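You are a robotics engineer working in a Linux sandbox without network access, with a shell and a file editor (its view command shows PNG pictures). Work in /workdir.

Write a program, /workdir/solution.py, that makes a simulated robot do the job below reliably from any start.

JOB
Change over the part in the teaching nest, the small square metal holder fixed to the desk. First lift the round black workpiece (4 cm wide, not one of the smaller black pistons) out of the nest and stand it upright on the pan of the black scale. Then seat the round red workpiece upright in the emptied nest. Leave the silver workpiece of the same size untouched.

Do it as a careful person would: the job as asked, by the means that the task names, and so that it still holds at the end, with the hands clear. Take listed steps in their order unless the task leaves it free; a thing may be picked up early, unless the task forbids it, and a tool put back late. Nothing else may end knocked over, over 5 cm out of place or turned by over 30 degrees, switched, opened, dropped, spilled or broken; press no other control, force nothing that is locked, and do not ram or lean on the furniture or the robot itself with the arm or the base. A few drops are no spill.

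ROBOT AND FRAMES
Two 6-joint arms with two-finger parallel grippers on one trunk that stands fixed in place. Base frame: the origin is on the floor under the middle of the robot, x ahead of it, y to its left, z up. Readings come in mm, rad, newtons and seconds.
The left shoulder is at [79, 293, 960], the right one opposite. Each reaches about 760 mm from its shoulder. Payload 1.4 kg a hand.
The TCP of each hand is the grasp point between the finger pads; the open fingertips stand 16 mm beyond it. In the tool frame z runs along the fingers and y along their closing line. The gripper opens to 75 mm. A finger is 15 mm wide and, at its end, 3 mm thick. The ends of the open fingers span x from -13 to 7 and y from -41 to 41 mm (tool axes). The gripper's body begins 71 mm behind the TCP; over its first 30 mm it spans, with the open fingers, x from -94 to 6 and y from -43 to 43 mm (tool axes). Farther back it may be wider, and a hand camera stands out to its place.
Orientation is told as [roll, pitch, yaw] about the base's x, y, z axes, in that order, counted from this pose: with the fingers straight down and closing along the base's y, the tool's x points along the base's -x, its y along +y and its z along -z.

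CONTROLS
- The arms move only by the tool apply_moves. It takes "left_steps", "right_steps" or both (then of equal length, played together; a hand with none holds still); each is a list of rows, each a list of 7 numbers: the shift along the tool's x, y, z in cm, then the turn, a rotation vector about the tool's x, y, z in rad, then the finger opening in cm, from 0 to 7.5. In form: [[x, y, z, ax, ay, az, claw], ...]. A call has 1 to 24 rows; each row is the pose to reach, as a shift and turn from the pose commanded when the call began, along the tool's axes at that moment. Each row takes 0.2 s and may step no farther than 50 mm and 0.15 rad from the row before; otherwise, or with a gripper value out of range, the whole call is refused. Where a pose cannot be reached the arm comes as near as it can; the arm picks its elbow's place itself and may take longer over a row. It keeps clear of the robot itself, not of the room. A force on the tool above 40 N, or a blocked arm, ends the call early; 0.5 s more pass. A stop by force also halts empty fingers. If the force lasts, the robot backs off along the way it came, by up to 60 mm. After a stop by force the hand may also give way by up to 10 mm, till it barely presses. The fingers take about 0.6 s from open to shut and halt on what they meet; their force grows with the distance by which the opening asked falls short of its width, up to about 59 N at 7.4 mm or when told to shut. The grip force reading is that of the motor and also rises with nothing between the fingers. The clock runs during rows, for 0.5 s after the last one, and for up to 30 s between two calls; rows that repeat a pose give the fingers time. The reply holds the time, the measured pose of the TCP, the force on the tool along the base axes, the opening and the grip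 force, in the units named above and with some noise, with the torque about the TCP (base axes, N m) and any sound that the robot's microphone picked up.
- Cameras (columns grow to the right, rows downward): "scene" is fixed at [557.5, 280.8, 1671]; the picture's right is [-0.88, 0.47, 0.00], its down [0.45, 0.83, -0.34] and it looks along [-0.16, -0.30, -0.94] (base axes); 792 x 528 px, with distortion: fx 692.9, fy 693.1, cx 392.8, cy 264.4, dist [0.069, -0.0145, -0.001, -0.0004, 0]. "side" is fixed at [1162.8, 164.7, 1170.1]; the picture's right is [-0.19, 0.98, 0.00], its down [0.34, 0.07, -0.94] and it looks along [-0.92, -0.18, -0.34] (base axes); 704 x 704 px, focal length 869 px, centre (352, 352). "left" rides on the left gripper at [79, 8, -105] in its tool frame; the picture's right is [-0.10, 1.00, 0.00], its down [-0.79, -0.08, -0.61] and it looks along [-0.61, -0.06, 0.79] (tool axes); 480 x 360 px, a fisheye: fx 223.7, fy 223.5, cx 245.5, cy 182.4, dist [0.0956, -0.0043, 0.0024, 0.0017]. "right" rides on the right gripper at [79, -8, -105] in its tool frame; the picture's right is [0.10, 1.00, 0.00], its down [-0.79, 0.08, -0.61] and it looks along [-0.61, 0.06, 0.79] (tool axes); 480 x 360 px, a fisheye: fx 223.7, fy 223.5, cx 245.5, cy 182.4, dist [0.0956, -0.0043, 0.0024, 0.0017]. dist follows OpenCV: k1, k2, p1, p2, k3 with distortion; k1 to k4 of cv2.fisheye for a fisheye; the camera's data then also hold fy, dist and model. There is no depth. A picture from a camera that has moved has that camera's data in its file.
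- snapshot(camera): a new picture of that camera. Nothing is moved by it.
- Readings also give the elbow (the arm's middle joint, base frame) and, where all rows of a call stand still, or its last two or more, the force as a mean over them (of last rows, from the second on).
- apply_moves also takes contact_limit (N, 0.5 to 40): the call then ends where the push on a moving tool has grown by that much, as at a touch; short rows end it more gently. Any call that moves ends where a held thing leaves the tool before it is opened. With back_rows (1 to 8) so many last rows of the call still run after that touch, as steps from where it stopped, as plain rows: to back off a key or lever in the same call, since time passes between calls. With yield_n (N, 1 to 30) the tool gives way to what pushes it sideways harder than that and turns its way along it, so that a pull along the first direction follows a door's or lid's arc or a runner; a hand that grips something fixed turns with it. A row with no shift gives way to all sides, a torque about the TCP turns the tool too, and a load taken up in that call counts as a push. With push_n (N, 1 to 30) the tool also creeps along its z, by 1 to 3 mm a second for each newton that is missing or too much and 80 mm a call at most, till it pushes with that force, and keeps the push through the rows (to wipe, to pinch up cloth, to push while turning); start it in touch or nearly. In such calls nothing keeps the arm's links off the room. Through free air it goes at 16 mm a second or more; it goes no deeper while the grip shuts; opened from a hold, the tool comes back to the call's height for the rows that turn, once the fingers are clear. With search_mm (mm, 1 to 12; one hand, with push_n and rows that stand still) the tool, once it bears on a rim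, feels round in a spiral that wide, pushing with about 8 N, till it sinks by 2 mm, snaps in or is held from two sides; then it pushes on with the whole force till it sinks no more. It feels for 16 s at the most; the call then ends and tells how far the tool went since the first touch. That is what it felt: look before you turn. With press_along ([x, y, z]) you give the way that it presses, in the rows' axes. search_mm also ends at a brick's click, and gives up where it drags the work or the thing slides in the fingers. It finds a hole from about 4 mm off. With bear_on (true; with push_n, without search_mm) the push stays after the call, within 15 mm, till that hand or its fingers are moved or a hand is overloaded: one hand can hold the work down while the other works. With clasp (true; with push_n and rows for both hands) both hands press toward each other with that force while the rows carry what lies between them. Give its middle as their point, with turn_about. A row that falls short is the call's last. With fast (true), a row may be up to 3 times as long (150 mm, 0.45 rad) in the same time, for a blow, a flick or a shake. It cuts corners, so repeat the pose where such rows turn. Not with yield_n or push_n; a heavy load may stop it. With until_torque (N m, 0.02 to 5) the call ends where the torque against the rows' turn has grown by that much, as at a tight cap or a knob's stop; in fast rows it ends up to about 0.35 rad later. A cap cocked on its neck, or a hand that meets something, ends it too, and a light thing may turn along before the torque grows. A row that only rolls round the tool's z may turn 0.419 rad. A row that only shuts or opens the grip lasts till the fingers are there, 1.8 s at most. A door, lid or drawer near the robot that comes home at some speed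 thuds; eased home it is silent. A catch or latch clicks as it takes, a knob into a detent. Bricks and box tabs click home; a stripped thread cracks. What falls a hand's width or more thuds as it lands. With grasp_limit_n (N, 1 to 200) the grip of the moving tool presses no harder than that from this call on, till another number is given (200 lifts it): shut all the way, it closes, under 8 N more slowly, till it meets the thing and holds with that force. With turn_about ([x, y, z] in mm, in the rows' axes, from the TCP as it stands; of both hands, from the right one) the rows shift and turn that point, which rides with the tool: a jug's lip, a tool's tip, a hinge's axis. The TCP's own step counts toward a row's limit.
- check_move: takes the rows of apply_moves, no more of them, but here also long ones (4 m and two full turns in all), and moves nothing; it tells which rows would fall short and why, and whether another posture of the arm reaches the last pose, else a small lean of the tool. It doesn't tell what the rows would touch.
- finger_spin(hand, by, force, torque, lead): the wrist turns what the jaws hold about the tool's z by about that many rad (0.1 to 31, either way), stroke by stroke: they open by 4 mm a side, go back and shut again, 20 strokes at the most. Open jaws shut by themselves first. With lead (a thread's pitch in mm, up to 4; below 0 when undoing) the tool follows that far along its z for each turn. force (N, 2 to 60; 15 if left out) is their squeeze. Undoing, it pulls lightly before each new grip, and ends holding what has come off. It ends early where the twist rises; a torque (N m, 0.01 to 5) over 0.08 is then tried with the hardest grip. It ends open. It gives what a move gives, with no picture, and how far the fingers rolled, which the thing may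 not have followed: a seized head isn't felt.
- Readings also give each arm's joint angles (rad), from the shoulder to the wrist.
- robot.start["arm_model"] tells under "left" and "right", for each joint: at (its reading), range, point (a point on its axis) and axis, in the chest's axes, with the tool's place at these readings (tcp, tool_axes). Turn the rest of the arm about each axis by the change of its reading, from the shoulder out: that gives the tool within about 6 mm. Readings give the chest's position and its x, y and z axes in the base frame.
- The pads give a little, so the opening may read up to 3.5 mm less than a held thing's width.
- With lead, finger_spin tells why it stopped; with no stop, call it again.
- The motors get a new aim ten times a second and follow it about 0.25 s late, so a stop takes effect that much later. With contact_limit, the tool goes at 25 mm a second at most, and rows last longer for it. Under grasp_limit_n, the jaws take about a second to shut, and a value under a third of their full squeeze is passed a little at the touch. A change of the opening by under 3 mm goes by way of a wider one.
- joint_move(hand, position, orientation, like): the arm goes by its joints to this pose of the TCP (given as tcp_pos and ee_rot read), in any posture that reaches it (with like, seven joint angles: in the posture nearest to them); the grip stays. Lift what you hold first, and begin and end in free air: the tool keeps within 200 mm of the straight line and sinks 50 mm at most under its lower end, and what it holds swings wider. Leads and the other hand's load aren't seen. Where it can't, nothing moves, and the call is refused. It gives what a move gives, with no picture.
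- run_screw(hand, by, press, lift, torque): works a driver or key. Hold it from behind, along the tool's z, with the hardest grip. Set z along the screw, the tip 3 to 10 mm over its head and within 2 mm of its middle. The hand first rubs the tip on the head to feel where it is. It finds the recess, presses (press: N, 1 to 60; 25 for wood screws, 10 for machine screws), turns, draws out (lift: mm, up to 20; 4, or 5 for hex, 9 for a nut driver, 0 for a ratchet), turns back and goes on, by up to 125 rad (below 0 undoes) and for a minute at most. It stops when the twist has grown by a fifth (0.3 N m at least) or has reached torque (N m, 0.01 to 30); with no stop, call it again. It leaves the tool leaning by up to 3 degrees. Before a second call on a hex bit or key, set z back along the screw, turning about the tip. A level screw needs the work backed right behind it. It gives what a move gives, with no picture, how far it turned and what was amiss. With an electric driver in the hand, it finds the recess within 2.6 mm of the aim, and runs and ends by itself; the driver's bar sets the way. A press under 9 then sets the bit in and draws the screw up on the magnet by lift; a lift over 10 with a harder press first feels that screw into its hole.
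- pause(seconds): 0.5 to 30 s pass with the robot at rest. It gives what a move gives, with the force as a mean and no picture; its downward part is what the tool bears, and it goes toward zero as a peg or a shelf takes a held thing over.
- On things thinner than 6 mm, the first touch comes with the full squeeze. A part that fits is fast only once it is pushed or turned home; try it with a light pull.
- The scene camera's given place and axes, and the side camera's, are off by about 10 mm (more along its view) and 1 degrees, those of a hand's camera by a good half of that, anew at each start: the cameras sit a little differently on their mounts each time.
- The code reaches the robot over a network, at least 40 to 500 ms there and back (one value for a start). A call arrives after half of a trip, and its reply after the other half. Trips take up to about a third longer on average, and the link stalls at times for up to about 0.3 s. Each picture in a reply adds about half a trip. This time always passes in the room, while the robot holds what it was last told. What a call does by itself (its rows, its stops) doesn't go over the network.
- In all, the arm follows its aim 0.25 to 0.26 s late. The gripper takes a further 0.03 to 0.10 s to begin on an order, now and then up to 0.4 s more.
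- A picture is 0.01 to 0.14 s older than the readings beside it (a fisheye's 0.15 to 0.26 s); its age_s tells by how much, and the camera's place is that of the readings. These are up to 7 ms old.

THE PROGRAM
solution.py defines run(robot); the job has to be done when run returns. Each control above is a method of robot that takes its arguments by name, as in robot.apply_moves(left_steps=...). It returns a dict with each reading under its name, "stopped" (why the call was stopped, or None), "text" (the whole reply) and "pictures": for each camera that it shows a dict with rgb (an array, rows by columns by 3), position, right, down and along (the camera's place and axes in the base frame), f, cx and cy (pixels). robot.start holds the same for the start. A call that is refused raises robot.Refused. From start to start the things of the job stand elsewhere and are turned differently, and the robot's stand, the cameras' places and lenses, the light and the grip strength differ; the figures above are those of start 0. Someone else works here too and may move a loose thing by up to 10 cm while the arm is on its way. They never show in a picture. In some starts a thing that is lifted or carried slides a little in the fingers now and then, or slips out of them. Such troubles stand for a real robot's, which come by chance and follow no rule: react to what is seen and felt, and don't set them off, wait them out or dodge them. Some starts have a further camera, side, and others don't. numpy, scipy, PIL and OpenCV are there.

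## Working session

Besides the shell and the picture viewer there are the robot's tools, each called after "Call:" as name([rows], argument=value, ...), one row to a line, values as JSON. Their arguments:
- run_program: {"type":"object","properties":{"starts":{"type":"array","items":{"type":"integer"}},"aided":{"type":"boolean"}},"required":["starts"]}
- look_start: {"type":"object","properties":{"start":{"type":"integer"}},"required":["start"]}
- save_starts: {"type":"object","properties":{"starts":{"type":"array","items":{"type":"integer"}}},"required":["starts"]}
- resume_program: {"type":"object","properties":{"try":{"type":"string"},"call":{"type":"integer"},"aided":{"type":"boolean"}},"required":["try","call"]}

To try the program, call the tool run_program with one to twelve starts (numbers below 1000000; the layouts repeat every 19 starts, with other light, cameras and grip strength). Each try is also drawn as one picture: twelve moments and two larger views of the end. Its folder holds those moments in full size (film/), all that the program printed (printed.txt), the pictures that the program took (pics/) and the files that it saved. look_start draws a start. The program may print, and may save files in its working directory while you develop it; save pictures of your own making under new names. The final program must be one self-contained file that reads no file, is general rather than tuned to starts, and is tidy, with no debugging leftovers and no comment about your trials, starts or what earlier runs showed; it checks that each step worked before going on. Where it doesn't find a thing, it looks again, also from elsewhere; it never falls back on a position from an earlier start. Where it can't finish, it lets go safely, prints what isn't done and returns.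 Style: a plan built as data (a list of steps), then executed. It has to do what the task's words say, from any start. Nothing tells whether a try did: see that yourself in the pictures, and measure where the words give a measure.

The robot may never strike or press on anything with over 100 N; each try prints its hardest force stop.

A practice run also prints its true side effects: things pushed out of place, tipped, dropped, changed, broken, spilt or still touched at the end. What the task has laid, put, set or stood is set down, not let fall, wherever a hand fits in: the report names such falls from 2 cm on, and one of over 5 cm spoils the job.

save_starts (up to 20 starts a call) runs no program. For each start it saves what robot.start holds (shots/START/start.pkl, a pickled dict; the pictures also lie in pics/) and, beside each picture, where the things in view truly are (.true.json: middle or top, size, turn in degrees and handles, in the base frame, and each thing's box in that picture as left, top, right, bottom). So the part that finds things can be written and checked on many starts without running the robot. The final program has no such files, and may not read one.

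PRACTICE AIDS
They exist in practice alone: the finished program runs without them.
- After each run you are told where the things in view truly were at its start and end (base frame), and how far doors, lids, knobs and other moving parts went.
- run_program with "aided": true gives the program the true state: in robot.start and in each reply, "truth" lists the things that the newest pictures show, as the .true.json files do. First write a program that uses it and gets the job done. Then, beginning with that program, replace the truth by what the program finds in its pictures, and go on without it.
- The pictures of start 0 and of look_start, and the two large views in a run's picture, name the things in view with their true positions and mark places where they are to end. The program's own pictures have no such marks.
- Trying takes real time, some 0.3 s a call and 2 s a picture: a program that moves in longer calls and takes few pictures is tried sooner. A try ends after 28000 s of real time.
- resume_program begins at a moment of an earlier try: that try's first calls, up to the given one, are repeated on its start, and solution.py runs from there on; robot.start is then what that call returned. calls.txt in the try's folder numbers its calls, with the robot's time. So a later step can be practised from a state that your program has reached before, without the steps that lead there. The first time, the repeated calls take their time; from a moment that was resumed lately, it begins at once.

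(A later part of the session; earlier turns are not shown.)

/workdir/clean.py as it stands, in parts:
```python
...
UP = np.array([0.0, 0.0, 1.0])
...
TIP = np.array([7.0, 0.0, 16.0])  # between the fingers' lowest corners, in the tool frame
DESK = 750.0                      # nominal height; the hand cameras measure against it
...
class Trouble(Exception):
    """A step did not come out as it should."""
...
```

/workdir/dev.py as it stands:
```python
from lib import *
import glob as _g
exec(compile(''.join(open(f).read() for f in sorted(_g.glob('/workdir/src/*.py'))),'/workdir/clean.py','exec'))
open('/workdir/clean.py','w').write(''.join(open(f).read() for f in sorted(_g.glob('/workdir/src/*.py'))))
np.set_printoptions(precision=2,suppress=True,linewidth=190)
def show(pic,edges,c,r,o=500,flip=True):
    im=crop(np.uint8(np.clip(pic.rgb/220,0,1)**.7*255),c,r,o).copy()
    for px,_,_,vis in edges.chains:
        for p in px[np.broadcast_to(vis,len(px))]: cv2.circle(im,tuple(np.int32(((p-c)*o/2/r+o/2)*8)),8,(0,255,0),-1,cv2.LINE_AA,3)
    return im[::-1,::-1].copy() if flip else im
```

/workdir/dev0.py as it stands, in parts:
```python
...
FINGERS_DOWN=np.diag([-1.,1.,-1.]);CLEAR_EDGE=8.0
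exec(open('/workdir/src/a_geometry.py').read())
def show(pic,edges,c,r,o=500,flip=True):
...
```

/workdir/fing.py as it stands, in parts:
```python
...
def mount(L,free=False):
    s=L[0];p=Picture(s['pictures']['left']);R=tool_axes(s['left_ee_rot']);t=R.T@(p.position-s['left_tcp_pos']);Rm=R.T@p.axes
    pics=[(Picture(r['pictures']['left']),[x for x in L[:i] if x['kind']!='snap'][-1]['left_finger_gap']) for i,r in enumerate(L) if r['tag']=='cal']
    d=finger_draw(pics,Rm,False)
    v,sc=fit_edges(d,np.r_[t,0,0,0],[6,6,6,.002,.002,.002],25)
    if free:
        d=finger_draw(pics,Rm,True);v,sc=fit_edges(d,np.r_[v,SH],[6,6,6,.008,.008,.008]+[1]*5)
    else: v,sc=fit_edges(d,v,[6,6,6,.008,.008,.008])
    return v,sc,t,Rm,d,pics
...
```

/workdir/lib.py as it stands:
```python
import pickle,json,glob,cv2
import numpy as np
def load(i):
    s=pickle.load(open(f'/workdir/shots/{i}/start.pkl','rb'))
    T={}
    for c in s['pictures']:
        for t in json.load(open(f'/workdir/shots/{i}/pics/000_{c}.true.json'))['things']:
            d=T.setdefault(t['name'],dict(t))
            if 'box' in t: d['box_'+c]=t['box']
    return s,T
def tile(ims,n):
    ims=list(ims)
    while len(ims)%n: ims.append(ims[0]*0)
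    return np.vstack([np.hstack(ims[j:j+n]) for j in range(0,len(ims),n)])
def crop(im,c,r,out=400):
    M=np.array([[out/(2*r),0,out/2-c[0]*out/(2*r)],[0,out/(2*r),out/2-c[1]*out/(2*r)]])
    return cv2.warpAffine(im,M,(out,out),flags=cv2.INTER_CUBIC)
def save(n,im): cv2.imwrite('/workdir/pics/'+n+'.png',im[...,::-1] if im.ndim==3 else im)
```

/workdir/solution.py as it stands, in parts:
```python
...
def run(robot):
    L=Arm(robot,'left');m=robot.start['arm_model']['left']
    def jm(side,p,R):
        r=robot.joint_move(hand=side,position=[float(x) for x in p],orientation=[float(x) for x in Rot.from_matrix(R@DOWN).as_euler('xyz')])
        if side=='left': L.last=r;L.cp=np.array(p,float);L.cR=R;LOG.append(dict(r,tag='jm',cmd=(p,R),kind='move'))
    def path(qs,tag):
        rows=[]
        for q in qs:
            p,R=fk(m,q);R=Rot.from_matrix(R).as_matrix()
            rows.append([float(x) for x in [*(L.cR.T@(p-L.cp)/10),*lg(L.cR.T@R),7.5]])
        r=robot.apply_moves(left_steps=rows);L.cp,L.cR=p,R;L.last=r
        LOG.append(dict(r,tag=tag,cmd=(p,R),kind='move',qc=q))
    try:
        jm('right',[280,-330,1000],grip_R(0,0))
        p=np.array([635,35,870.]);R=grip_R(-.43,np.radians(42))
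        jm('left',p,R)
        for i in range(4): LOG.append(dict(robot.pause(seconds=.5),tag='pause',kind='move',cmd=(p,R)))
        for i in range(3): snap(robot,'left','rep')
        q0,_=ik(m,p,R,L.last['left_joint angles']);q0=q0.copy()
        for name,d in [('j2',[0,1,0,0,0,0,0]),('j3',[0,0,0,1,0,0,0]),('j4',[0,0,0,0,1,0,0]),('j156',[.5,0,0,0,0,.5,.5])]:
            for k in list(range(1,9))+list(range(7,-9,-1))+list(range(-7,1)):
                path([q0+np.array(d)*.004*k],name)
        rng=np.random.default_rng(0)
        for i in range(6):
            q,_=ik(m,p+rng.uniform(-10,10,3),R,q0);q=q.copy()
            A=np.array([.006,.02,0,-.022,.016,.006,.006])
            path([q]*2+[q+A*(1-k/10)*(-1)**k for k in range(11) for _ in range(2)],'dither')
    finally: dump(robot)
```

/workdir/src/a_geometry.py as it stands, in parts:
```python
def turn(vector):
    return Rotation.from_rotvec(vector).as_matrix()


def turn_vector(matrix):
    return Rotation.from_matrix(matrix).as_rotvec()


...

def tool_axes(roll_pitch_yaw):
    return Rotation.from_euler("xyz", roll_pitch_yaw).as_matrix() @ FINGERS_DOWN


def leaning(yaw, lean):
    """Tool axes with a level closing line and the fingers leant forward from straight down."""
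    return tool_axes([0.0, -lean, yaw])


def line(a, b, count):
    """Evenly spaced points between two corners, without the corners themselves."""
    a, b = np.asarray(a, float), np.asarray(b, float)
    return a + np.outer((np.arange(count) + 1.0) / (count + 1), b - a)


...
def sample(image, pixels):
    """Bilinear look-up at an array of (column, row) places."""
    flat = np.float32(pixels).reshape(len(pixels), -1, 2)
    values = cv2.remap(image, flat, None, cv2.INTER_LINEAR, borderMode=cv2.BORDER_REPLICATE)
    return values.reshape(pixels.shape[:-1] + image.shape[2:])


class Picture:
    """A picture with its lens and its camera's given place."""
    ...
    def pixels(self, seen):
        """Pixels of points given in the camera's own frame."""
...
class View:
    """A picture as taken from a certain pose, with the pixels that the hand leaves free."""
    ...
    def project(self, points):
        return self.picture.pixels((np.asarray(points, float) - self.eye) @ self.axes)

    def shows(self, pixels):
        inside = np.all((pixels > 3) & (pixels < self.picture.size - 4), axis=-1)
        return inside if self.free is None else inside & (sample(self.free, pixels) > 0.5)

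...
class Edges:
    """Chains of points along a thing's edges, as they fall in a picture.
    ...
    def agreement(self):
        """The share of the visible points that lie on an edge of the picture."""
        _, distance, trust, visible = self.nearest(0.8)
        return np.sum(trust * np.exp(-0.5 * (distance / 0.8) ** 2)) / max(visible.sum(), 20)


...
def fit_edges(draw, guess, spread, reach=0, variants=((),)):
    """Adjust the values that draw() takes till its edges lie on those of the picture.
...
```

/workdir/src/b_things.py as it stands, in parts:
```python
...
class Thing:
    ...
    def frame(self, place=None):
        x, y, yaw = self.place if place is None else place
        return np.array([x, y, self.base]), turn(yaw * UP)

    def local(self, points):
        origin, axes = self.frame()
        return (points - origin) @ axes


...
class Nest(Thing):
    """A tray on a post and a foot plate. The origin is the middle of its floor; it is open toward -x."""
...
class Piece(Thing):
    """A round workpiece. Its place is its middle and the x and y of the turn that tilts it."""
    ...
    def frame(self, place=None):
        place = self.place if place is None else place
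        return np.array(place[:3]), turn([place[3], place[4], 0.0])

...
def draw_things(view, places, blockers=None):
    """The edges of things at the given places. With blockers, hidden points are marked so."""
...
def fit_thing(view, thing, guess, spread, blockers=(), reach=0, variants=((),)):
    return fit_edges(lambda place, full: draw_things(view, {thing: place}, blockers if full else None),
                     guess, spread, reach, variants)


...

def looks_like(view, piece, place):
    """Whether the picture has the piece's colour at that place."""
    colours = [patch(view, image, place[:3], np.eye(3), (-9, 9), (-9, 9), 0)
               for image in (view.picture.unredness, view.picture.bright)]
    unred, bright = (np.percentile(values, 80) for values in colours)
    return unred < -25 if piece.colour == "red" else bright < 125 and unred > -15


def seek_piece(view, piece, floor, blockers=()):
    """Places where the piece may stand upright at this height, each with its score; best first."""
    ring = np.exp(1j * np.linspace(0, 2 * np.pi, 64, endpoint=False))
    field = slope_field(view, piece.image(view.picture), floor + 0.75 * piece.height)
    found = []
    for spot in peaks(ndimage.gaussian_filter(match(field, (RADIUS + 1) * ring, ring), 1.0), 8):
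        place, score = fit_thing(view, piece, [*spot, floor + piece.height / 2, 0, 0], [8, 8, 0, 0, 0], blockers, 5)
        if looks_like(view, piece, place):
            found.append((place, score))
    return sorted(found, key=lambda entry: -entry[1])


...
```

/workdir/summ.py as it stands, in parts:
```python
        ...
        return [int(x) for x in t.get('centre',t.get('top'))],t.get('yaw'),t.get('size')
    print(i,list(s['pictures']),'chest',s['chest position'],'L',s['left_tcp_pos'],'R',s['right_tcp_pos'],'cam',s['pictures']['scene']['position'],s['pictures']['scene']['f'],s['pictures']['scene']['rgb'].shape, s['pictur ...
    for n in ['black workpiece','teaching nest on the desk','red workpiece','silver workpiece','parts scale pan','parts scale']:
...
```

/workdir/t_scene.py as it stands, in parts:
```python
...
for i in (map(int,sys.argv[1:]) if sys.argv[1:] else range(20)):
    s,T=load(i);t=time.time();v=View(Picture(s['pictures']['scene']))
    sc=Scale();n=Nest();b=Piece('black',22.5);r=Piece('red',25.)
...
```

View /workdir/pics/a.png

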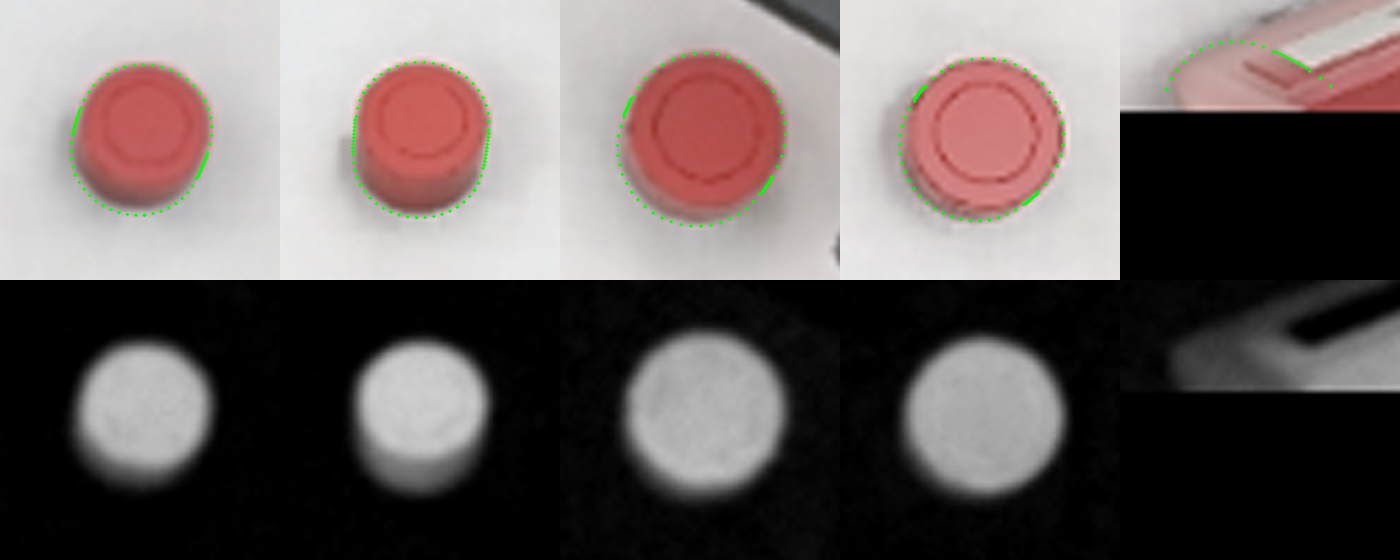

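```bash
cd /workdir; python3 - <<'E'
s=open('/workdir/src/b_things.py').read()
a=s.index('def looks_like');b=s.index('def seek_piece')
s=s[:a]+'''def looks_like(view, piece, place):
    """Whether the picture has a blot of the piece's colour and size at that place."""
    middle = view.project(place[:3])
    rim = draw_things(view, {piece: place}).pixels - middle
    inner, outer = middle + np.vstack([0.3 * rim, 0.7 * rim]), middle + 1.35 * rim
    if view.shows(middle + rim).mean() < 0.7:
        return False
    unred, bright = (sample(image, inner[view.shows(inner)]) for image in (view.picture.unredness, view.picture.bright))
    if piece.colour == "red":
        return np.percentile(unred, 85) < -22 and np.percentile(sample(view.picture.unredness, outer), 50) > -22
    return np.percentile(bright, 80) < 125 and np.median(unred) > -15


'''+s[b:]
s=s.replace('''        place, score = fit_thing(view, piece, [*spot, floor + piece.height / 2, 0, 0], [8, 8, 0, 0, 0], blockers, 5)
''','''        guess = np.array([*spot, floor + piece.height / 2, 0, 0])
        reach = int(np.clip(0.4 * np.ptp(draw_things(view, {piece: guess}).pixels[:, 0]), 4, 30))
        place, score = fit_thing(view, piece, guess, [15, 15, 0, 0, 0], blockers, reach)
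''')
open('/workdir/src/b_things.py','w').write(s)
E
cat > src/c_arm.py <<'E'


# ---------------------------------------------------------------- one arm with its camera

class Arm:
    """Moves one hand by the true pose of its fingertips, as far as its camera has shown it."""

    # Edges of a finger as its camera sees them: two ends (x, y beyond the pad, z) and a count of points.
    FINGER_EDGES = [((7, 2.85, 15), (7, 7.05, -8), 14), ((7, -0.1, 15.5), (-5, 0.15, 16), 5),
                    ((-5, 0.15, 16), (-25, 0.75, -5), 12), ((7, 0.3, 16), (7, 2.3, 16), 4)]
    FINGER_BLOCKS = [[(7, 0, 16), (7, 3, 16), (-5, 0, 16), (-25, 0.7, -5), (7, 7, -8), (7, 0, -8)],
                     [(7, 7, -8), (7, 0, -8), (-25, 0.7, -5), (7, 28, -45), (-60, 1, -40), (7, 28, -65), (-60, 1, -65)]]

    def __init__(self, robot, side):
        self.robot, self.side, self.sign = robot, side, 1 if side == "left" else -1
        self.reading = robot.start
        self.model = {key: np.array(value, float) for key, value in robot.start["arm_model"][side].items()}
        self.chest = np.array(robot.start["chest position"])
        self.shoulder = self.chest + self.model["point"][0]
        self.command = self.read_pose()
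        self.opening = 75.0
        self.error = np.zeros(6)  # true pose less read pose: shift in the base frame, turn in the tool frame
        self.mount = None         # the camera's true place and axes in the tool frame
        self.load = None          # the held piece with its middle and axis in the tool frame
        self.parked = False

    # -- poses

    def read_pose(self):
        return np.array(self.reading[self.side + "_tcp_pos"]), tool_axes(self.reading[self.side + "_ee_rot"])

    def gap(self):
        return self.reading[self.side + "_finger_gap"]

    def pose(self, error=None):
        """The true place of the fingertips and the tool's true axes."""
        error = self.error if error is None else error
        tcp, axes = self.read_pose()
        axes = axes @ turn(error[3:])
        return tcp + error[:3] + axes @ TIP, axes

    def as_read(self, tip, axes):
        return tip - axes @ TIP - self.error[:3], axes @ turn(-self.error[3:])

    def bearing(self, point):
        return np.arctan2(point[1] - self.shoulder[1], point[0] - self.shoulder[0])

    def distance(self, point):
        return np.linalg.norm(point[:2] - self.shoulder[:2])

    def camera_foot(self, tip, axes):
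        """The lowest point of the camera's housing at that pose."""
        place, looks = self.mount
        return tip + axes @ (place - TIP - 12 * looks[:, 2]) - 16 * UP

    # -- reach

    def chain(self, angles):
        """The TCP, the tool's axes and the Jacobian at these joint angles."""
        rotation, shift, points, axes = np.eye(3), self.chest, [], []
        turns = turn(self.model["axis"] * (angles - self.model["at"])[:, None])
        for point, axis, step in zip(self.model["point"], self.model["axis"], turns):
            points.append(shift + rotation @ point)
            axes.append(rotation @ axis)
            shift, rotation = shift + rotation @ (point - step @ point), rotation @ step
        tcp = shift + rotation @ self.model["tcp"]
        return tcp, rotation @ self.model["tool_axes"].T, np.c_[np.cross(axes, tcp - points), 250 * np.array(axes)].T

    def reaches(self, tip, axes, bend):
        """Whether the arm takes this pose clear of its joints' ends, the elbow bent by this much at least."""
        tcp, axes = self.as_read(tip, axes)
        low, high = self.model["range"].T
        low, high = np.minimum(low + 0.08, high), np.maximum(high - 0.08, low)
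        low[3] = bend
        angles = np.array([-self.sign * self.bearing(tip), 0.9, 0.0, 1.4, 0.0, 1.57, 0.0])
        for _ in range(25):
            at, turned, jacobian = self.chain(angles)
            miss = np.r_[tcp - at, 250 * turn_vector(axes @ turned.T)]
            if np.linalg.norm(miss) < 0.3:
                return True
            step = np.linalg.solve(jacobian.T @ jacobian + 25 * np.eye(7), jacobian.T @ miss)
            angles = np.clip(angles + step * min(1.0, 0.5 / np.abs(step).max()), low, high)
        return False

    def lean_to_reach(self, tip, yaw, wish, bend=0.55):
        """The lean nearest to the wished one at which the fingertips get there."""
        for lean in sorted([wish, *np.radians(np.arange(0, 72))], key=lambda lean: abs(lean - wish)):
            if self.reaches(tip, leaning(yaw, lean), bend):
                return lean
        raise Trouble(f"the {self.side} hand can't reach {np.round(tip)}")

    # -- moving

    def send(self, poses, **options):
        """Play rows that end at these read poses."""
        tcp, axes = self.command
        rows = [[float(value) for value in (*(axes.T @ (at - tcp) / 10), *turn_vector(axes.T @ turned), self.opening / 10)]
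                for at, turned in poses]
        self.parked = False
        self.reading = self.robot.apply_moves(**{self.side + "_steps": rows}, **options)
        self.command = poses[-1]
        if self.reading["stopped"] or "out of reach" in self.reading["text"]:
            self.command = self.read_pose()
        if self.reading["stopped"]:
            raise Trouble(f"the {self.side} hand was stopped: {self.reading['stopped']}")

    def sweep(self, tcp, axes, speed):
        """Take the command along a straight line, easing in and out. speed is in mm a row."""
        begin, turned = self.command
        twist = turn_vector(turned.T @ axes)
        count = int(max(np.linalg.norm(tcp - begin) / speed, np.linalg.norm(twist) / 0.07)) + 2
        poses = [(begin + share * (tcp - begin), turned @ turn(share * twist))
                 for share in np.sin(np.pi / 2 * np.arange(1, count + 1) / count) ** 2]
        for first in range(0, count, 24):
            self.send(poses[first:first + 24])

    def glide(self, tip, axes=None, speed=20.0):
        """Go through free air; friction leaves the fingertips up to a centimetre off."""
        self.sweep(*self.as_read(tip, self.pose()[1] if axes is None else axes), speed)

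    def steer(self, tip, axes, within=1.2, tries=12):
        """Bring the fingertips to a near place in small steps, leading the command against friction."""
        tcp, turned = self.as_read(tip, axes)
        for _ in range(tries):
            miss = tip - self.pose()[0]
            if np.all(np.abs(miss) < within):
                return True
            step = 0.8 * miss
            step[2] = 0.6 * miss[2] + np.clip(0.6 * miss[2], -0.8, 1.5)
            lead = np.clip(self.command[0] + step - tcp, [-12, -12, -22], [12, 12, 45])
            self.sweep(tcp + lead, turned, 5.0)
        return False

    def rise_to(self, height):
        tip, axes = self.pose()
        if tip[2] < height:
            yaw, lean = yaw_and_lean(axes)
            above = np.array([tip[0], tip[1], height + 8])
            self.glide(above, leaning(yaw, self.lean_to_reach(above, yaw, lean, 0.3)), 10.0)

    def set_opening(self, opening, **options):
        self.opening = opening
        self.send([self.command] * 2, **options)

    def settle(self):
        for _ in range(6):
            before = self.read_pose()[0]
            self.reading = self.robot.pause(seconds=0.5)
            if np.linalg.norm(self.read_pose()[0] - before) < 0.6:
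                return

    def park(self):
        """Draw the hand back beside the trunk, out of the fixed camera's way."""
        if self.parked:
            return
        self.rise_to(DESK + 130)
        home = np.array([250.0, self.sign * 330.0, DESK + 240]), leaning(0, 0)
        self.sweep(*home, 28.0)
        try:  # joint_move takes a pose in the base frame, so the command is known exactly afterwards
            self.reading = self.robot.joint_move(hand=self.side, position=home[0].tolist(), orientation=[0, 0, 0])
            self.command = home
        except self.robot.Refused:
            self.command = self.read_pose()
        self.parked = True

    # -- seeing

    def snapshot(self):
        self.settle()
        return Picture(self.robot.snapshot(camera=self.side)["pictures"][self.side])

    def finger_points(self, points, gap):
        return [(np.array(points) + [0, gap / 2, 0]) * [1, side, 1] for side in (-1, 1)]

    def fit_mount(self, shots):
        """The camera's mount from (picture, gap) pairs that show the fingers, and the fit's score."""
        tcp, axes = self.read_pose()
        place, looks = (shots[-1][0].position - tcp) @ axes, axes.T @ shots[-1][0].axes

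        def draw(values, full):
            chains = []
            for picture, gap in shots:
                view = View(picture, values[:3], turn(values[3:]) @ looks)
                for a, b, count in self.FINGER_EDGES:
                    for begin, end, inside in self.finger_points([a, b, (2, 2, 2)], gap):
                        chains.append((view.project(line(begin, end, count)), picture.bright, view.project(inside), True))
            return Edges(chains)

        depths = [tuple(enumerate(depth * looks[:, 2])) for depth in (-14, -7, 0, 7, 14)]
        values, _ = fit_edges(draw, [*place, 0, 0, 0], [8, 8, 8, 0, 0, 0], 32, depths)
        values, score = fit_edges(draw, values, [6, 6, 6, 0.008, 0.008, 0.008])
        return (values[:3], turn(values[3:]) @ looks), score

    def learn_mount(self):
        """Look at the fingers against the bright desk, wide and narrow."""
        for x, y in ((400, 200), (400, 300), (440, 380), (440, 100)):
            if self.mount is not None:
                return
            self.opening = 75.0
            self.glide(np.array([x, self.sign * y, DESK + 130.0]), leaning(0, 0))
            shots = [(self.snapshot(), self.gap())]
            self.set_opening(40.0)
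            mount, score = self.fit_mount(shots + [(self.snapshot(), self.gap())])
            self.mount = mount if score > 0.75 else None
        if self.mount is None:
            raise Trouble(f"the {self.side} camera doesn't show the fingers")

    def free_pixels(self, picture):
        view, covered = View(picture, *self.mount), np.zeros(picture.grey.shape, np.uint8)
        for block in self.FINGER_BLOCKS:
            for corners in self.finger_points(block, self.gap()):
                cv2.fillConvexPoly(covered, cv2.convexHull(np.int32(np.round(view.project(corners)))), 1)
        rows, columns = np.indices(covered.shape)
        covered[(rows > view.project([7, 0, -52])[1])
                | (np.hypot(columns - picture.centre[0], rows - picture.centre[1]) > 1.13 * picture.focal[0])] = 1
        return np.float32(cv2.dilate(covered, np.ones((7, 7), np.uint8)) == 0)

    def view(self, picture, error=None, free=None):
        tip, axes = self.pose(error)
        return View(picture, tip + axes @ (self.mount[0] - TIP), axes @ self.mount[1],
                    self.free_pixels(picture) if free is None else free)

    def measure(self, picture, spreads, doubt, reach, blockers=(), least=0.4):
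        """Fit the hand's true pose and the things' places to a picture; keep them if every thing fits.

        spreads tells for each thing how far its place may be off, doubt (mm, rad) the same for the hand.
        """
        free, things = self.free_pixels(picture), list(spreads)
        ends = np.cumsum([6] + [len(thing.place) for thing in things])[:-1]

        def draw(values, full):
            error, *places = np.split(values, ends)
            return draw_things(self.view(picture, error, free), dict(zip(things, places)), blockers if full else None)

        sight = things[0].frame()[0] - self.view(picture, free=free).eye
        sight *= doubt[0] / np.linalg.norm(sight)
        variants = [(*enumerate(near * sight), *enumerate(roll * doubt[1] * self.mount[1][:, 2], 3))
                    for near in (-1.2, 0, 1.2) for roll in (-1, 0, 1)]
        values, _ = fit_edges(draw, np.concatenate([self.error] + [thing.place for thing in things]),
                              np.concatenate([np.repeat(doubt, 3), *spreads.values()]), reach, variants)
        error, *places = np.split(values, ends)
        view, before = self.view(picture, error, free), [thing.place for thing in things]
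        for thing, place in zip(things, places):
            thing.place = place
        self.scores = [draw_things(view, {thing: thing.place}, [*things, *blockers]).agreement() for thing in things]
        if min(self.scores) >= least:
            self.error = error
            return True
        for thing, place in zip(things, before):
            thing.place = place
        return False
E
python3 - <<'E'
s=open('/workdir/src/a_geometry.py').read()
s=s.replace('''def line(a, b''','''def yaw_and_lean(axes):
    return np.arctan2(-axes[0, 1], axes[1, 1]), np.arctan2(-axes[2, 0], -axes[2, 2])


def line(a, b''',1)
open('/workdir/src/a_geometry.py','w').write(s)
E
cat > t_hand.py <<'E'
from dev import *
import sys,time
class R: pass
rng=np.random.default_rng(int(sys.argv[1]))
for st in (0,2,3,8,13,15):
    L=pickle.load(open(f'runs/004_start{st}/log.pkl','rb'));T={t['name']:t for t in L[0]['truth']}
    rb=R();rb.start=L[0];arm=Arm(rb,'left');shots=[];k=0
    n=Nest();b=Piece('black',22.5);tn=np.array(T['teaching nest on the desk']['top']);tb=np.array(T['black workpiece']['centre']);off=np.r_[rng.normal(0,16,2),0]
    b.place=np.r_[tb[:2]+off[:2],799.25,0,0];n.place=np.r_[b.place[:2],rng.normal(0,.02)]
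    for r in L:
        if r['kind']!='snap': arm.reading=r;continue
        if 'left' not in r['pictures']: continue
        pic=Picture(r['pictures']['left'])
        if r['tag']=='cal':
            shots.append((pic,arm.gap()))
            if len(shots)==2: arm.mount,sc=arm.fit_mount(shots)
        if r['tag']=='nest' and k<4:
            t=time.time()
            ok=arm.measure(pic,{n:[4,4,0] if k==0 else [2,2,0],b:[0]*5},[(18,.05),(5,.02),(3,.01),(2,.01)][k],[45,14,8,6][k]);k+=1
            print(st,ok,np.array(arm.scores),np.round(arm.error[:3]-off,1),np.round(np.degrees(arm.error[3:]),1),'black in nest',np.round(n.local(b.place[:3])[:2],1),round(time.time()-t,1))
E
python3 t_hand.py 1
```

```text
0 True [0.7 0.7] [-8.3  4.9 -6.9] [-1.8  0.3 -0.9] black in nest [ 0.4 -0.7] 0.8
0 True [0.62 0.68] [-7.   6.1 -5.1] [-2.1 -0.6 -0.9] black in nest [ 0.2 -0.8] 0.3
0 True [0.58 0.55] [-4.9  8.1 -3.6] [-2.  -0.9 -0.8] black in nest [ 0.1 -1.2] 0.2
0 True [0.55 0.51] [-3.7  8.4 -2.7] [-1.9 -1.2 -0.7] black in nest [-0.1 -1.3] 0.2
2 True [0.65 0.74] [-16.6   7.9 -12.2] [-1.   0.9 -1.6] black in nest [ 1.3 -5.6] 0.8
2 True [0.63 0.71] [ -7.9   8.6 -11.8] [-0.9  1.2 -1.2] black in nest [ 2.1 -6.1] 0.3
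2 True [0.51 0.66] [-4.   9.8 -9.9] [-0.8  1.3 -1.1] black in nest [ 1.9 -6.3] 0.2
2 True [0.46 0.64] [-2.7 10.8 -9.8] [-0.6  1.6 -1.2] black in nest [ 2.2 -6.5] 0.2
3 True [0.67 0.68] [-5.9  1.  14.8] [ 0.6 -2.7  1.2] black in nest [-2.1 -1.2] 0.7
3 True [0.63 0.7 ] [-6.6  0.2 13.2] [ 0.5 -2.9  0.9] black in nest [-2.  -0.9] 0.3
3 True [0.62 0.7 ] [-6.4  0.8 11.8] [ 0.4 -3.1  1. ] black in nest [-1.7 -1.1] 0.2
3 True [0.62 0.62] [-6.5  1.  11. ] [ 0.6 -3.3  1. ] black in nest [-1.6 -1.1] 0.2
8 True [0.57 0.68] [-6.7 13.  -3. ] [ 0.8  2.3 -0. ] black in nest [-2.1 -0.5] 0.7
8 True [0.57 0.68] [-3.7 15.2 -5.5] [0.9 2.7 0.6] black in nest [-2.  -1.8] 0.3
8 True [0.52 0.64] [-2.4 15.5 -6.8] [1.  2.6 0.6] black in nest [-1.5 -2.3] 0.2
8 True [0.52 0.64] [-1.  15.8 -7.7] [1.1 2.5 0.6] black in nest [-1.7 -2.4] 0.2
13 True [0.73 0.79] [-5.5  0.7 -1.8] [-3.1 -1.7  2.4] black in nest [ 0.4 -0.4] 0.8
13 True [0.69 0.77] [-5.5  0.9  0.5] [-2.7 -0.7  2.7] black in nest [ 1.6 -1.5] 0.3
13 True [0.62 0.84] [-5.1  1.   1.5] [-2.8 -0.4  2.6] black in nest [ 2.2 -1.9] 0.2
13 True [0.56 0.87] [-4.5  1.1  1.6] [-2.8  0.2  2.3] black in nest [ 2.5 -2.1] 0.2
15 True [0.67 0.63] [-15.    4.9   1.6] [-0.3 -2.8 -2.4] black in nest [-4.8 -4.9] 0.8
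15 True [0.64 0.65] [-11.1   4.5   1.4] [-0.3 -2.5 -1.9] black in nest [-4.2 -5.3] 0.3
15 True [0.53 0.59] [-8.9  4.9  2.1] [-0.3 -2.3 -1.8] black in nest [-4.3 -5.5] 0.2
15 True [0.45 0.59] [-7.4  5.6  2.2] [-0.2 -2.1 -2. ] black in nest [-4.1 -5.6] 0.2
```

```bash
cd /workdir && ls -la . src runs && cat src/0_head.py src/a_geometry.py
```

```text
.:
total 120
drwxr-xr-x  7 agent agent  4096 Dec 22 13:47 .
drwxr-xr-x 22 root  root   4096 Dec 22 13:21 ..
-rw-r--r--  1 agent agent  1539 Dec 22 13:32 cam.py
-rw-r--r--  1 agent agent 35778 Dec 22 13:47 clean.py
-rw-r--r--  1 agent agent   642 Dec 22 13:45 dev.py
-rw-r--r--  1 agent agent   598 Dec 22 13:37 dev0.py
-rw-r--r--  1 agent agent  1932 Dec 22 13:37 fing.py
-rw-r--r--  1 agent agent  1227 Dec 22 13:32 fitnest.py
-rw-r--r--  1 agent agent  1614 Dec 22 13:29 head_explore.py
-rw-r--r--  1 agent agent  1106 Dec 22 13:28 kin.py
-rw-r--r--  1 agent agent   779 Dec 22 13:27 lib.py
-rw-r--r--  1 agent agent  4773 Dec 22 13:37 nestcal.py
drwxr-xr-x  2 agent agent  4096 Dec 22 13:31 pics
drwxr-xr-x 12 agent agent  4096 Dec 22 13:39 runs
drwxr-xr-x 22 agent agent  4096 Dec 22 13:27 shots
-rw-r--r--  1 agent agent  3872 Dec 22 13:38 solution.py
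drwxr-xr-x  2 agent agent  4096 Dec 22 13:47 src
drwxr-xr-x  3 agent agent  4096 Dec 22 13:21 start0
-rw-r--r--  1 agent agent  1040 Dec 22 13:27 summ.py
-rw-r--r--  1 agent agent  1206 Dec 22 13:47 t_hand.py
-rw-r--r--  1 agent agent   804 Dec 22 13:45 t_scene.py

runs:
total 48
drwxr-xr-x 12 agent agent 4096 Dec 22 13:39 .
drwxr-xr-x  7 agent agent 4096 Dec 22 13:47 ..
drwxr-xr-x  4 agent agent 4096 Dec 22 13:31 002_start0
drwxr-xr-x  4 agent agent 4096 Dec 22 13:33 003_start0
drwxr-xr-x  4 agent agent 4096 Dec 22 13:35 004_start0
drwxr-xr-x  4 agent agent 4096 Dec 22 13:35 004_start13
drwxr-xr-x  4 agent agent 4096 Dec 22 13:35 004_start15
drwxr-xr-x  4 agent agent 4096 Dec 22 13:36 004_start2
drwxr-xr-x  4 agent agent 4096 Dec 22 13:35 004_start3
drwxr-xr-x  4 agent agent 4096 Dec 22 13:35 004_start8
drwxr-xr-x  4 agent agent 4096 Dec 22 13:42 005_start15
drwxr-xr-x  4 agent agent 4096 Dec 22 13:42 005_start3

src:
total 56
drwxr-xr-x 2 agent agent  4096 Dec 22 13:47 .
drwxr-xr-x 7 agent agent  4096 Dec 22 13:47 ..
-rw-r--r-- 1 agent agent  1176 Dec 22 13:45 0_head.py
-rw-r--r-- 1 agent agent  9438 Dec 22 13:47 a_geometry.py
-rw-r--r-- 1 agent agent 12649 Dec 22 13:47 b_things.py
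-rw-r--r-- 1 agent agent 12515 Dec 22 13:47 c_arm.py
"""Change over the part in the teaching nest: black workpiece to the scale, red one into the nest.

The fixed camera says roughly where things are. Each hand then steers by its own camera: the outline
of the fingers gives the camera's mount, and the outlines of the things give the hand's true pose.
Lengths are in mm and angles in rad, in the base frame unless told otherwise.
"""
import cv2
import numpy as np
from scipy import ndimage
from scipy.spatial.transform import Rotation

UP = np.array([0.0, 0.0, 1.0])
FINGERS_DOWN = np.diag([-1.0, 1.0, -1.0])
TIP = np.array([7.0, 0.0, 16.0])  # between the fingers' lowest corners, in the tool frame
DESK = 750.0                      # nominal height; the hand cameras measure against it
RADIUS = 20.0                     # of the workpieces
CLEAR_EDGE = 8.0                  # step in grey levels at which an edge is half trusted
MAP_STEP = 2.0
MAP = np.stack(np.meshgrid(np.arange(220, 960, MAP_STEP), np.arange(-520, 540, MAP_STEP), indexing="ij"), -1)


class Trouble(Exception):
    """A step did not come out as it should."""


# ---------------------------------------------------------------- geometry and edge fitting

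def turn(vector):
    return Rotation.from_rotvec(vector).as_matrix()


def turn_vector(matrix):
    return Rotation.from_matrix(matrix).as_rotvec()


def heading(yaw):
    return np.array([np.cos(yaw), np.sin(yaw), 0.0])


def tool_axes(roll_pitch_yaw):
    return Rotation.from_euler("xyz", roll_pitch_yaw).as_matrix() @ FINGERS_DOWN


def leaning(yaw, lean):
    """Tool axes with a level closing line and the fingers leant forward from straight down."""
    return tool_axes([0.0, -lean, yaw])


def yaw_and_lean(axes):
    return np.arctan2(-axes[0, 1], axes[1, 1]), np.arctan2(-axes[2, 0], -axes[2, 2])


def line(a, b, count):
    """Evenly spaced points between two corners, without the corners themselves."""
    a, b = np.asarray(a, float), np.asarray(b, float)
    return a + np.outer((np.arange(count) + 1.0) / (count + 1), b - a)


def arc(radius, z, begin=0.0, end=2 * np.pi, count=24):
    angle = np.linspace(begin, end, count)
    return np.c_[radius * np.cos(angle), radius * np.sin(angle), np.full(count, float(z))]


def sample(image, pixels):
    """Bilinear look-up at an array of (column, row) places."""
    flat = np.float32(pixels).reshape(len(pixels), -1, 2)
    values = cv2.remap(image, flat, None, cv2.INTER_LINEAR, borderMode=cv2.BORDER_REPLICATE)
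    return values.reshape(pixels.shape[:-1] + image.shape[2:])


class Picture:
    """A picture with its lens and its camera's given place."""

    def __init__(self, data):
        self.rgb = np.float32(data["rgb"])
        self.size = np.array(self.rgb.shape[1::-1])
        self.position = np.array(data["position"], float)
        self.axes = Rotation.from_matrix(np.array([data["right"], data["down"], data["along"]]).T).as_matrix()
        self.focal = np.array([data["f"], data.get("fy", data["f"])])
        self.centre = np.array([data["cx"], data["cy"]])
        self.dist = np.array(data.get("dist", np.zeros(5)), float)
        self.fisheye = data.get("model") == "fisheye"
        self.rgb *= 200.0 / np.percentile(self.rgb.reshape(-1, 3), 93, axis=0).astype(np.float32)
        self.grey = self.rgb.mean(axis=2)
        self.bright = self.rgb.max(axis=2)
        self.darkness = -self.grey
        red, green, blue = np.moveaxis(self.rgb, 2, 0)
        self.unredness = np.maximum(green, blue) + np.abs(green - blue) - red
        self.unredness = np.minimum(self.unredness, 0)

    def pixels(self, seen):
        """Pixels of points given in the camera's own frame."""
        k = self.dist
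        if self.fisheye:
            off = np.hypot(seen[..., 0], seen[..., 1]) + 1e-9
            angle = np.arctan2(off, seen[..., 2])
            bent = angle * np.polyval([k[3], k[2], k[1], k[0], 1.0], angle ** 2)
            return seen[..., :2] * (bent / off)[..., None] * self.focal + self.centre
        depth = np.maximum(seen[..., 2], 1.0)
        x, y = np.clip(seen[..., 0] / depth, -1.2, 1.2), np.clip(seen[..., 1] / depth, -1.2, 1.2)
        r2 = x * x + y * y
        gain = 1 + r2 * (k[0] + r2 * (k[1] + r2 * k[4]))
        return np.stack([x * gain + 2 * k[2] * x * y + k[3] * (r2 + 2 * x * x),
                         y * gain + 2 * k[3] * x * y + k[2] * (r2 + 2 * y * y)], -1) * self.focal + self.centre


class View:
    """A picture as taken from a certain pose, with the pixels that the hand leaves free."""

    def __init__(self, picture, eye=None, axes=None, free=None):
        self.picture = picture
        self.eye = picture.position if eye is None else eye
        self.axes = picture.axes if axes is None else axes
        self.free = free

    def project(self, points):
        return self.picture.pixels((np.asarray(points, float) - self.eye) @ self.axes)

    def shows(self, pixels):
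        inside = np.all((pixels > 3) & (pixels < self.picture.size - 4), axis=-1)
        return inside if self.free is None else inside & (sample(self.free, pixels) > 0.5)

    def from_above(self, image, z):
        """The image as a map of the level plane at this height, and which cells of it are seen."""
        pixels = self.project(np.dstack([MAP, np.full(MAP.shape[:2], z)]))
        return sample(image, pixels), self.shows(pixels)


class Edges:
    """Chains of points along a thing's edges, as they fall in a picture.

    Each chain is (pixels, image, inside, visible). With a pixel as inside, the image has to
    brighten away from that pixel; with None, a step of either sign counts.
    """

    def __init__(self, chains):
        self.chains = chains
        self.pixels = np.vstack([chain[0] for chain in chains])

    def profiles(self, offsets):
        """Normals, visibility, and the edge strength at the offsets along each normal."""
        normals, visible, strength = [], [], []
        for pixels, image, inside, seen in self.chains:
            normal = np.gradient(pixels, axis=0)[:, ::-1] * [1, -1]
            normal /= np.linalg.norm(normal, axis=1, keepdims=True) + 1e-9
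            if inside is not None:
                normal *= np.sign(np.sum(normal * (pixels - inside), axis=1, keepdims=True))
            at = pixels[:, None] + offsets(normal)
            step = sample(image, at + 0.7 * normal[:, None]) - sample(image, at - 0.7 * normal[:, None])
            step = ndimage.gaussian_filter1d(step, 1.0, axis=0, mode="nearest")
            normals.append(normal)
            visible.append(np.broadcast_to(seen, len(pixels)))
            strength.append(np.abs(step) if inside is None else np.maximum(step, 0))
        return np.vstack(normals), np.concatenate(visible), np.vstack(strength)

    def best_shift(self, reach):
        """The shift in the picture that lays the chains best on its edges, and its score."""
        span = np.arange(-reach, reach + 0.1, 1.0)
        shifts = np.stack(np.meshgrid(span, span), -1).reshape(-1, 2)
        _, visible, strength = self.profiles(lambda normal: shifts[None])
        if visible.sum() < 10:
            return np.zeros(2), 0.0
        score = (strength / (strength + CLEAR_EDGE))[visible].mean(axis=0)
        return shifts[score.argmax()], score.max()

    def nearest(self, spread):
        """For each point: its normal, the distance along it to an edge, and the trust in that."""
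        span = np.arange(-2.5 * spread - 1, 2.5 * spread + 1.1, 0.25)
        normals, visible, strength = self.profiles(lambda normal: span[None, :, None] * normal[:, None])
        strength = ndimage.gaussian_filter1d(strength, 1.5, axis=1, mode="nearest")
        before, here, after = strength[:, :-2], strength[:, 1:-1], strength[:, 2:]
        worth = ((here > before) & (here >= after)) * here ** 2 / (here ** 2 + CLEAR_EDGE ** 2)
        pick = (np.arange(len(here)), np.argmax(worth * np.exp(-0.5 * (span[1:-1] / spread) ** 2), axis=1))
        bend = np.minimum(before[pick] - 2 * here[pick] + after[pick], -1e-6)
        distance = span[1:-1][pick[1]] + 0.125 * np.clip((before[pick] - after[pick]) / bend, -1, 1)
        return normals, distance, worth[pick] * visible, visible

    def agreement(self):
        """The share of the visible points that lie on an edge of the picture."""
        _, distance, trust, visible = self.nearest(0.8)
        return np.sum(trust * np.exp(-0.5 * (distance / 0.8) ** 2)) / max(visible.sum(), 20)


def slopes(draw, values, spread):
    """How the drawn pixels move with each value, per unit of that value's spread."""
    base = draw(values, False).pixels
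    return np.stack([(draw(values + 0.01 * change, False).pixels - base) / 0.01 if change.any() else 0 * base
                     for change in np.diag(spread)], -1)


def fit_edges(draw, guess, spread, reach=0, variants=((),)):
    """Adjust the values that draw() takes till its edges lie on those of the picture.

    spread is how far each value may be off. With a reach in pixels, the edges are first sought that
    far around, from the guess as changed by each variant: (index, change) pairs.
    Returns the values and the share of the visible edges that found their match.
    """
    guess, spread = np.array(guess, float), np.array(spread, float)
    starts = []
    for variant in variants:
        values, score = guess.copy(), 0.0
        for index, change in variant:
            values[index] += change
        for span in (reach, 4) if reach else ():
            shift, score = draw(values, True).best_shift(span)
            rows = slopes(draw, values, spread)
            rows, wanted = rows.reshape(-1, len(values)), np.tile(shift, len(rows))
            values += spread * np.linalg.solve(rows.T @ rows + np.eye(len(values)) * 30, rows.T @ wanted)
        starts.append((score, values))
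    results = []
    for _, values in sorted(starts, key=lambda start: -start[0])[:3]:
        for width in (2.0, 1.5, 1.2, 1.0, 0.8, 0.8):
            normals, distance, trust, _ = draw(values, True).nearest(width)
            rows = np.einsum("nk,nkv->nv", normals, slopes(draw, values, spread))
            change = np.zeros(len(values))
            for _ in range(4):
                weight = trust / (1 + ((distance - rows @ change) / (0.5 * width)) ** 2)
                change = np.linalg.solve(rows.T @ (rows * weight[:, None]) + np.eye(len(values)),
                                         rows.T @ (weight * distance) - (values - guess) / (spread + 1e-12))
            values = values + spread * change
        results.append((values, draw(values, True).agreement()))
    return max(results, key=lambda result: result[1])
```

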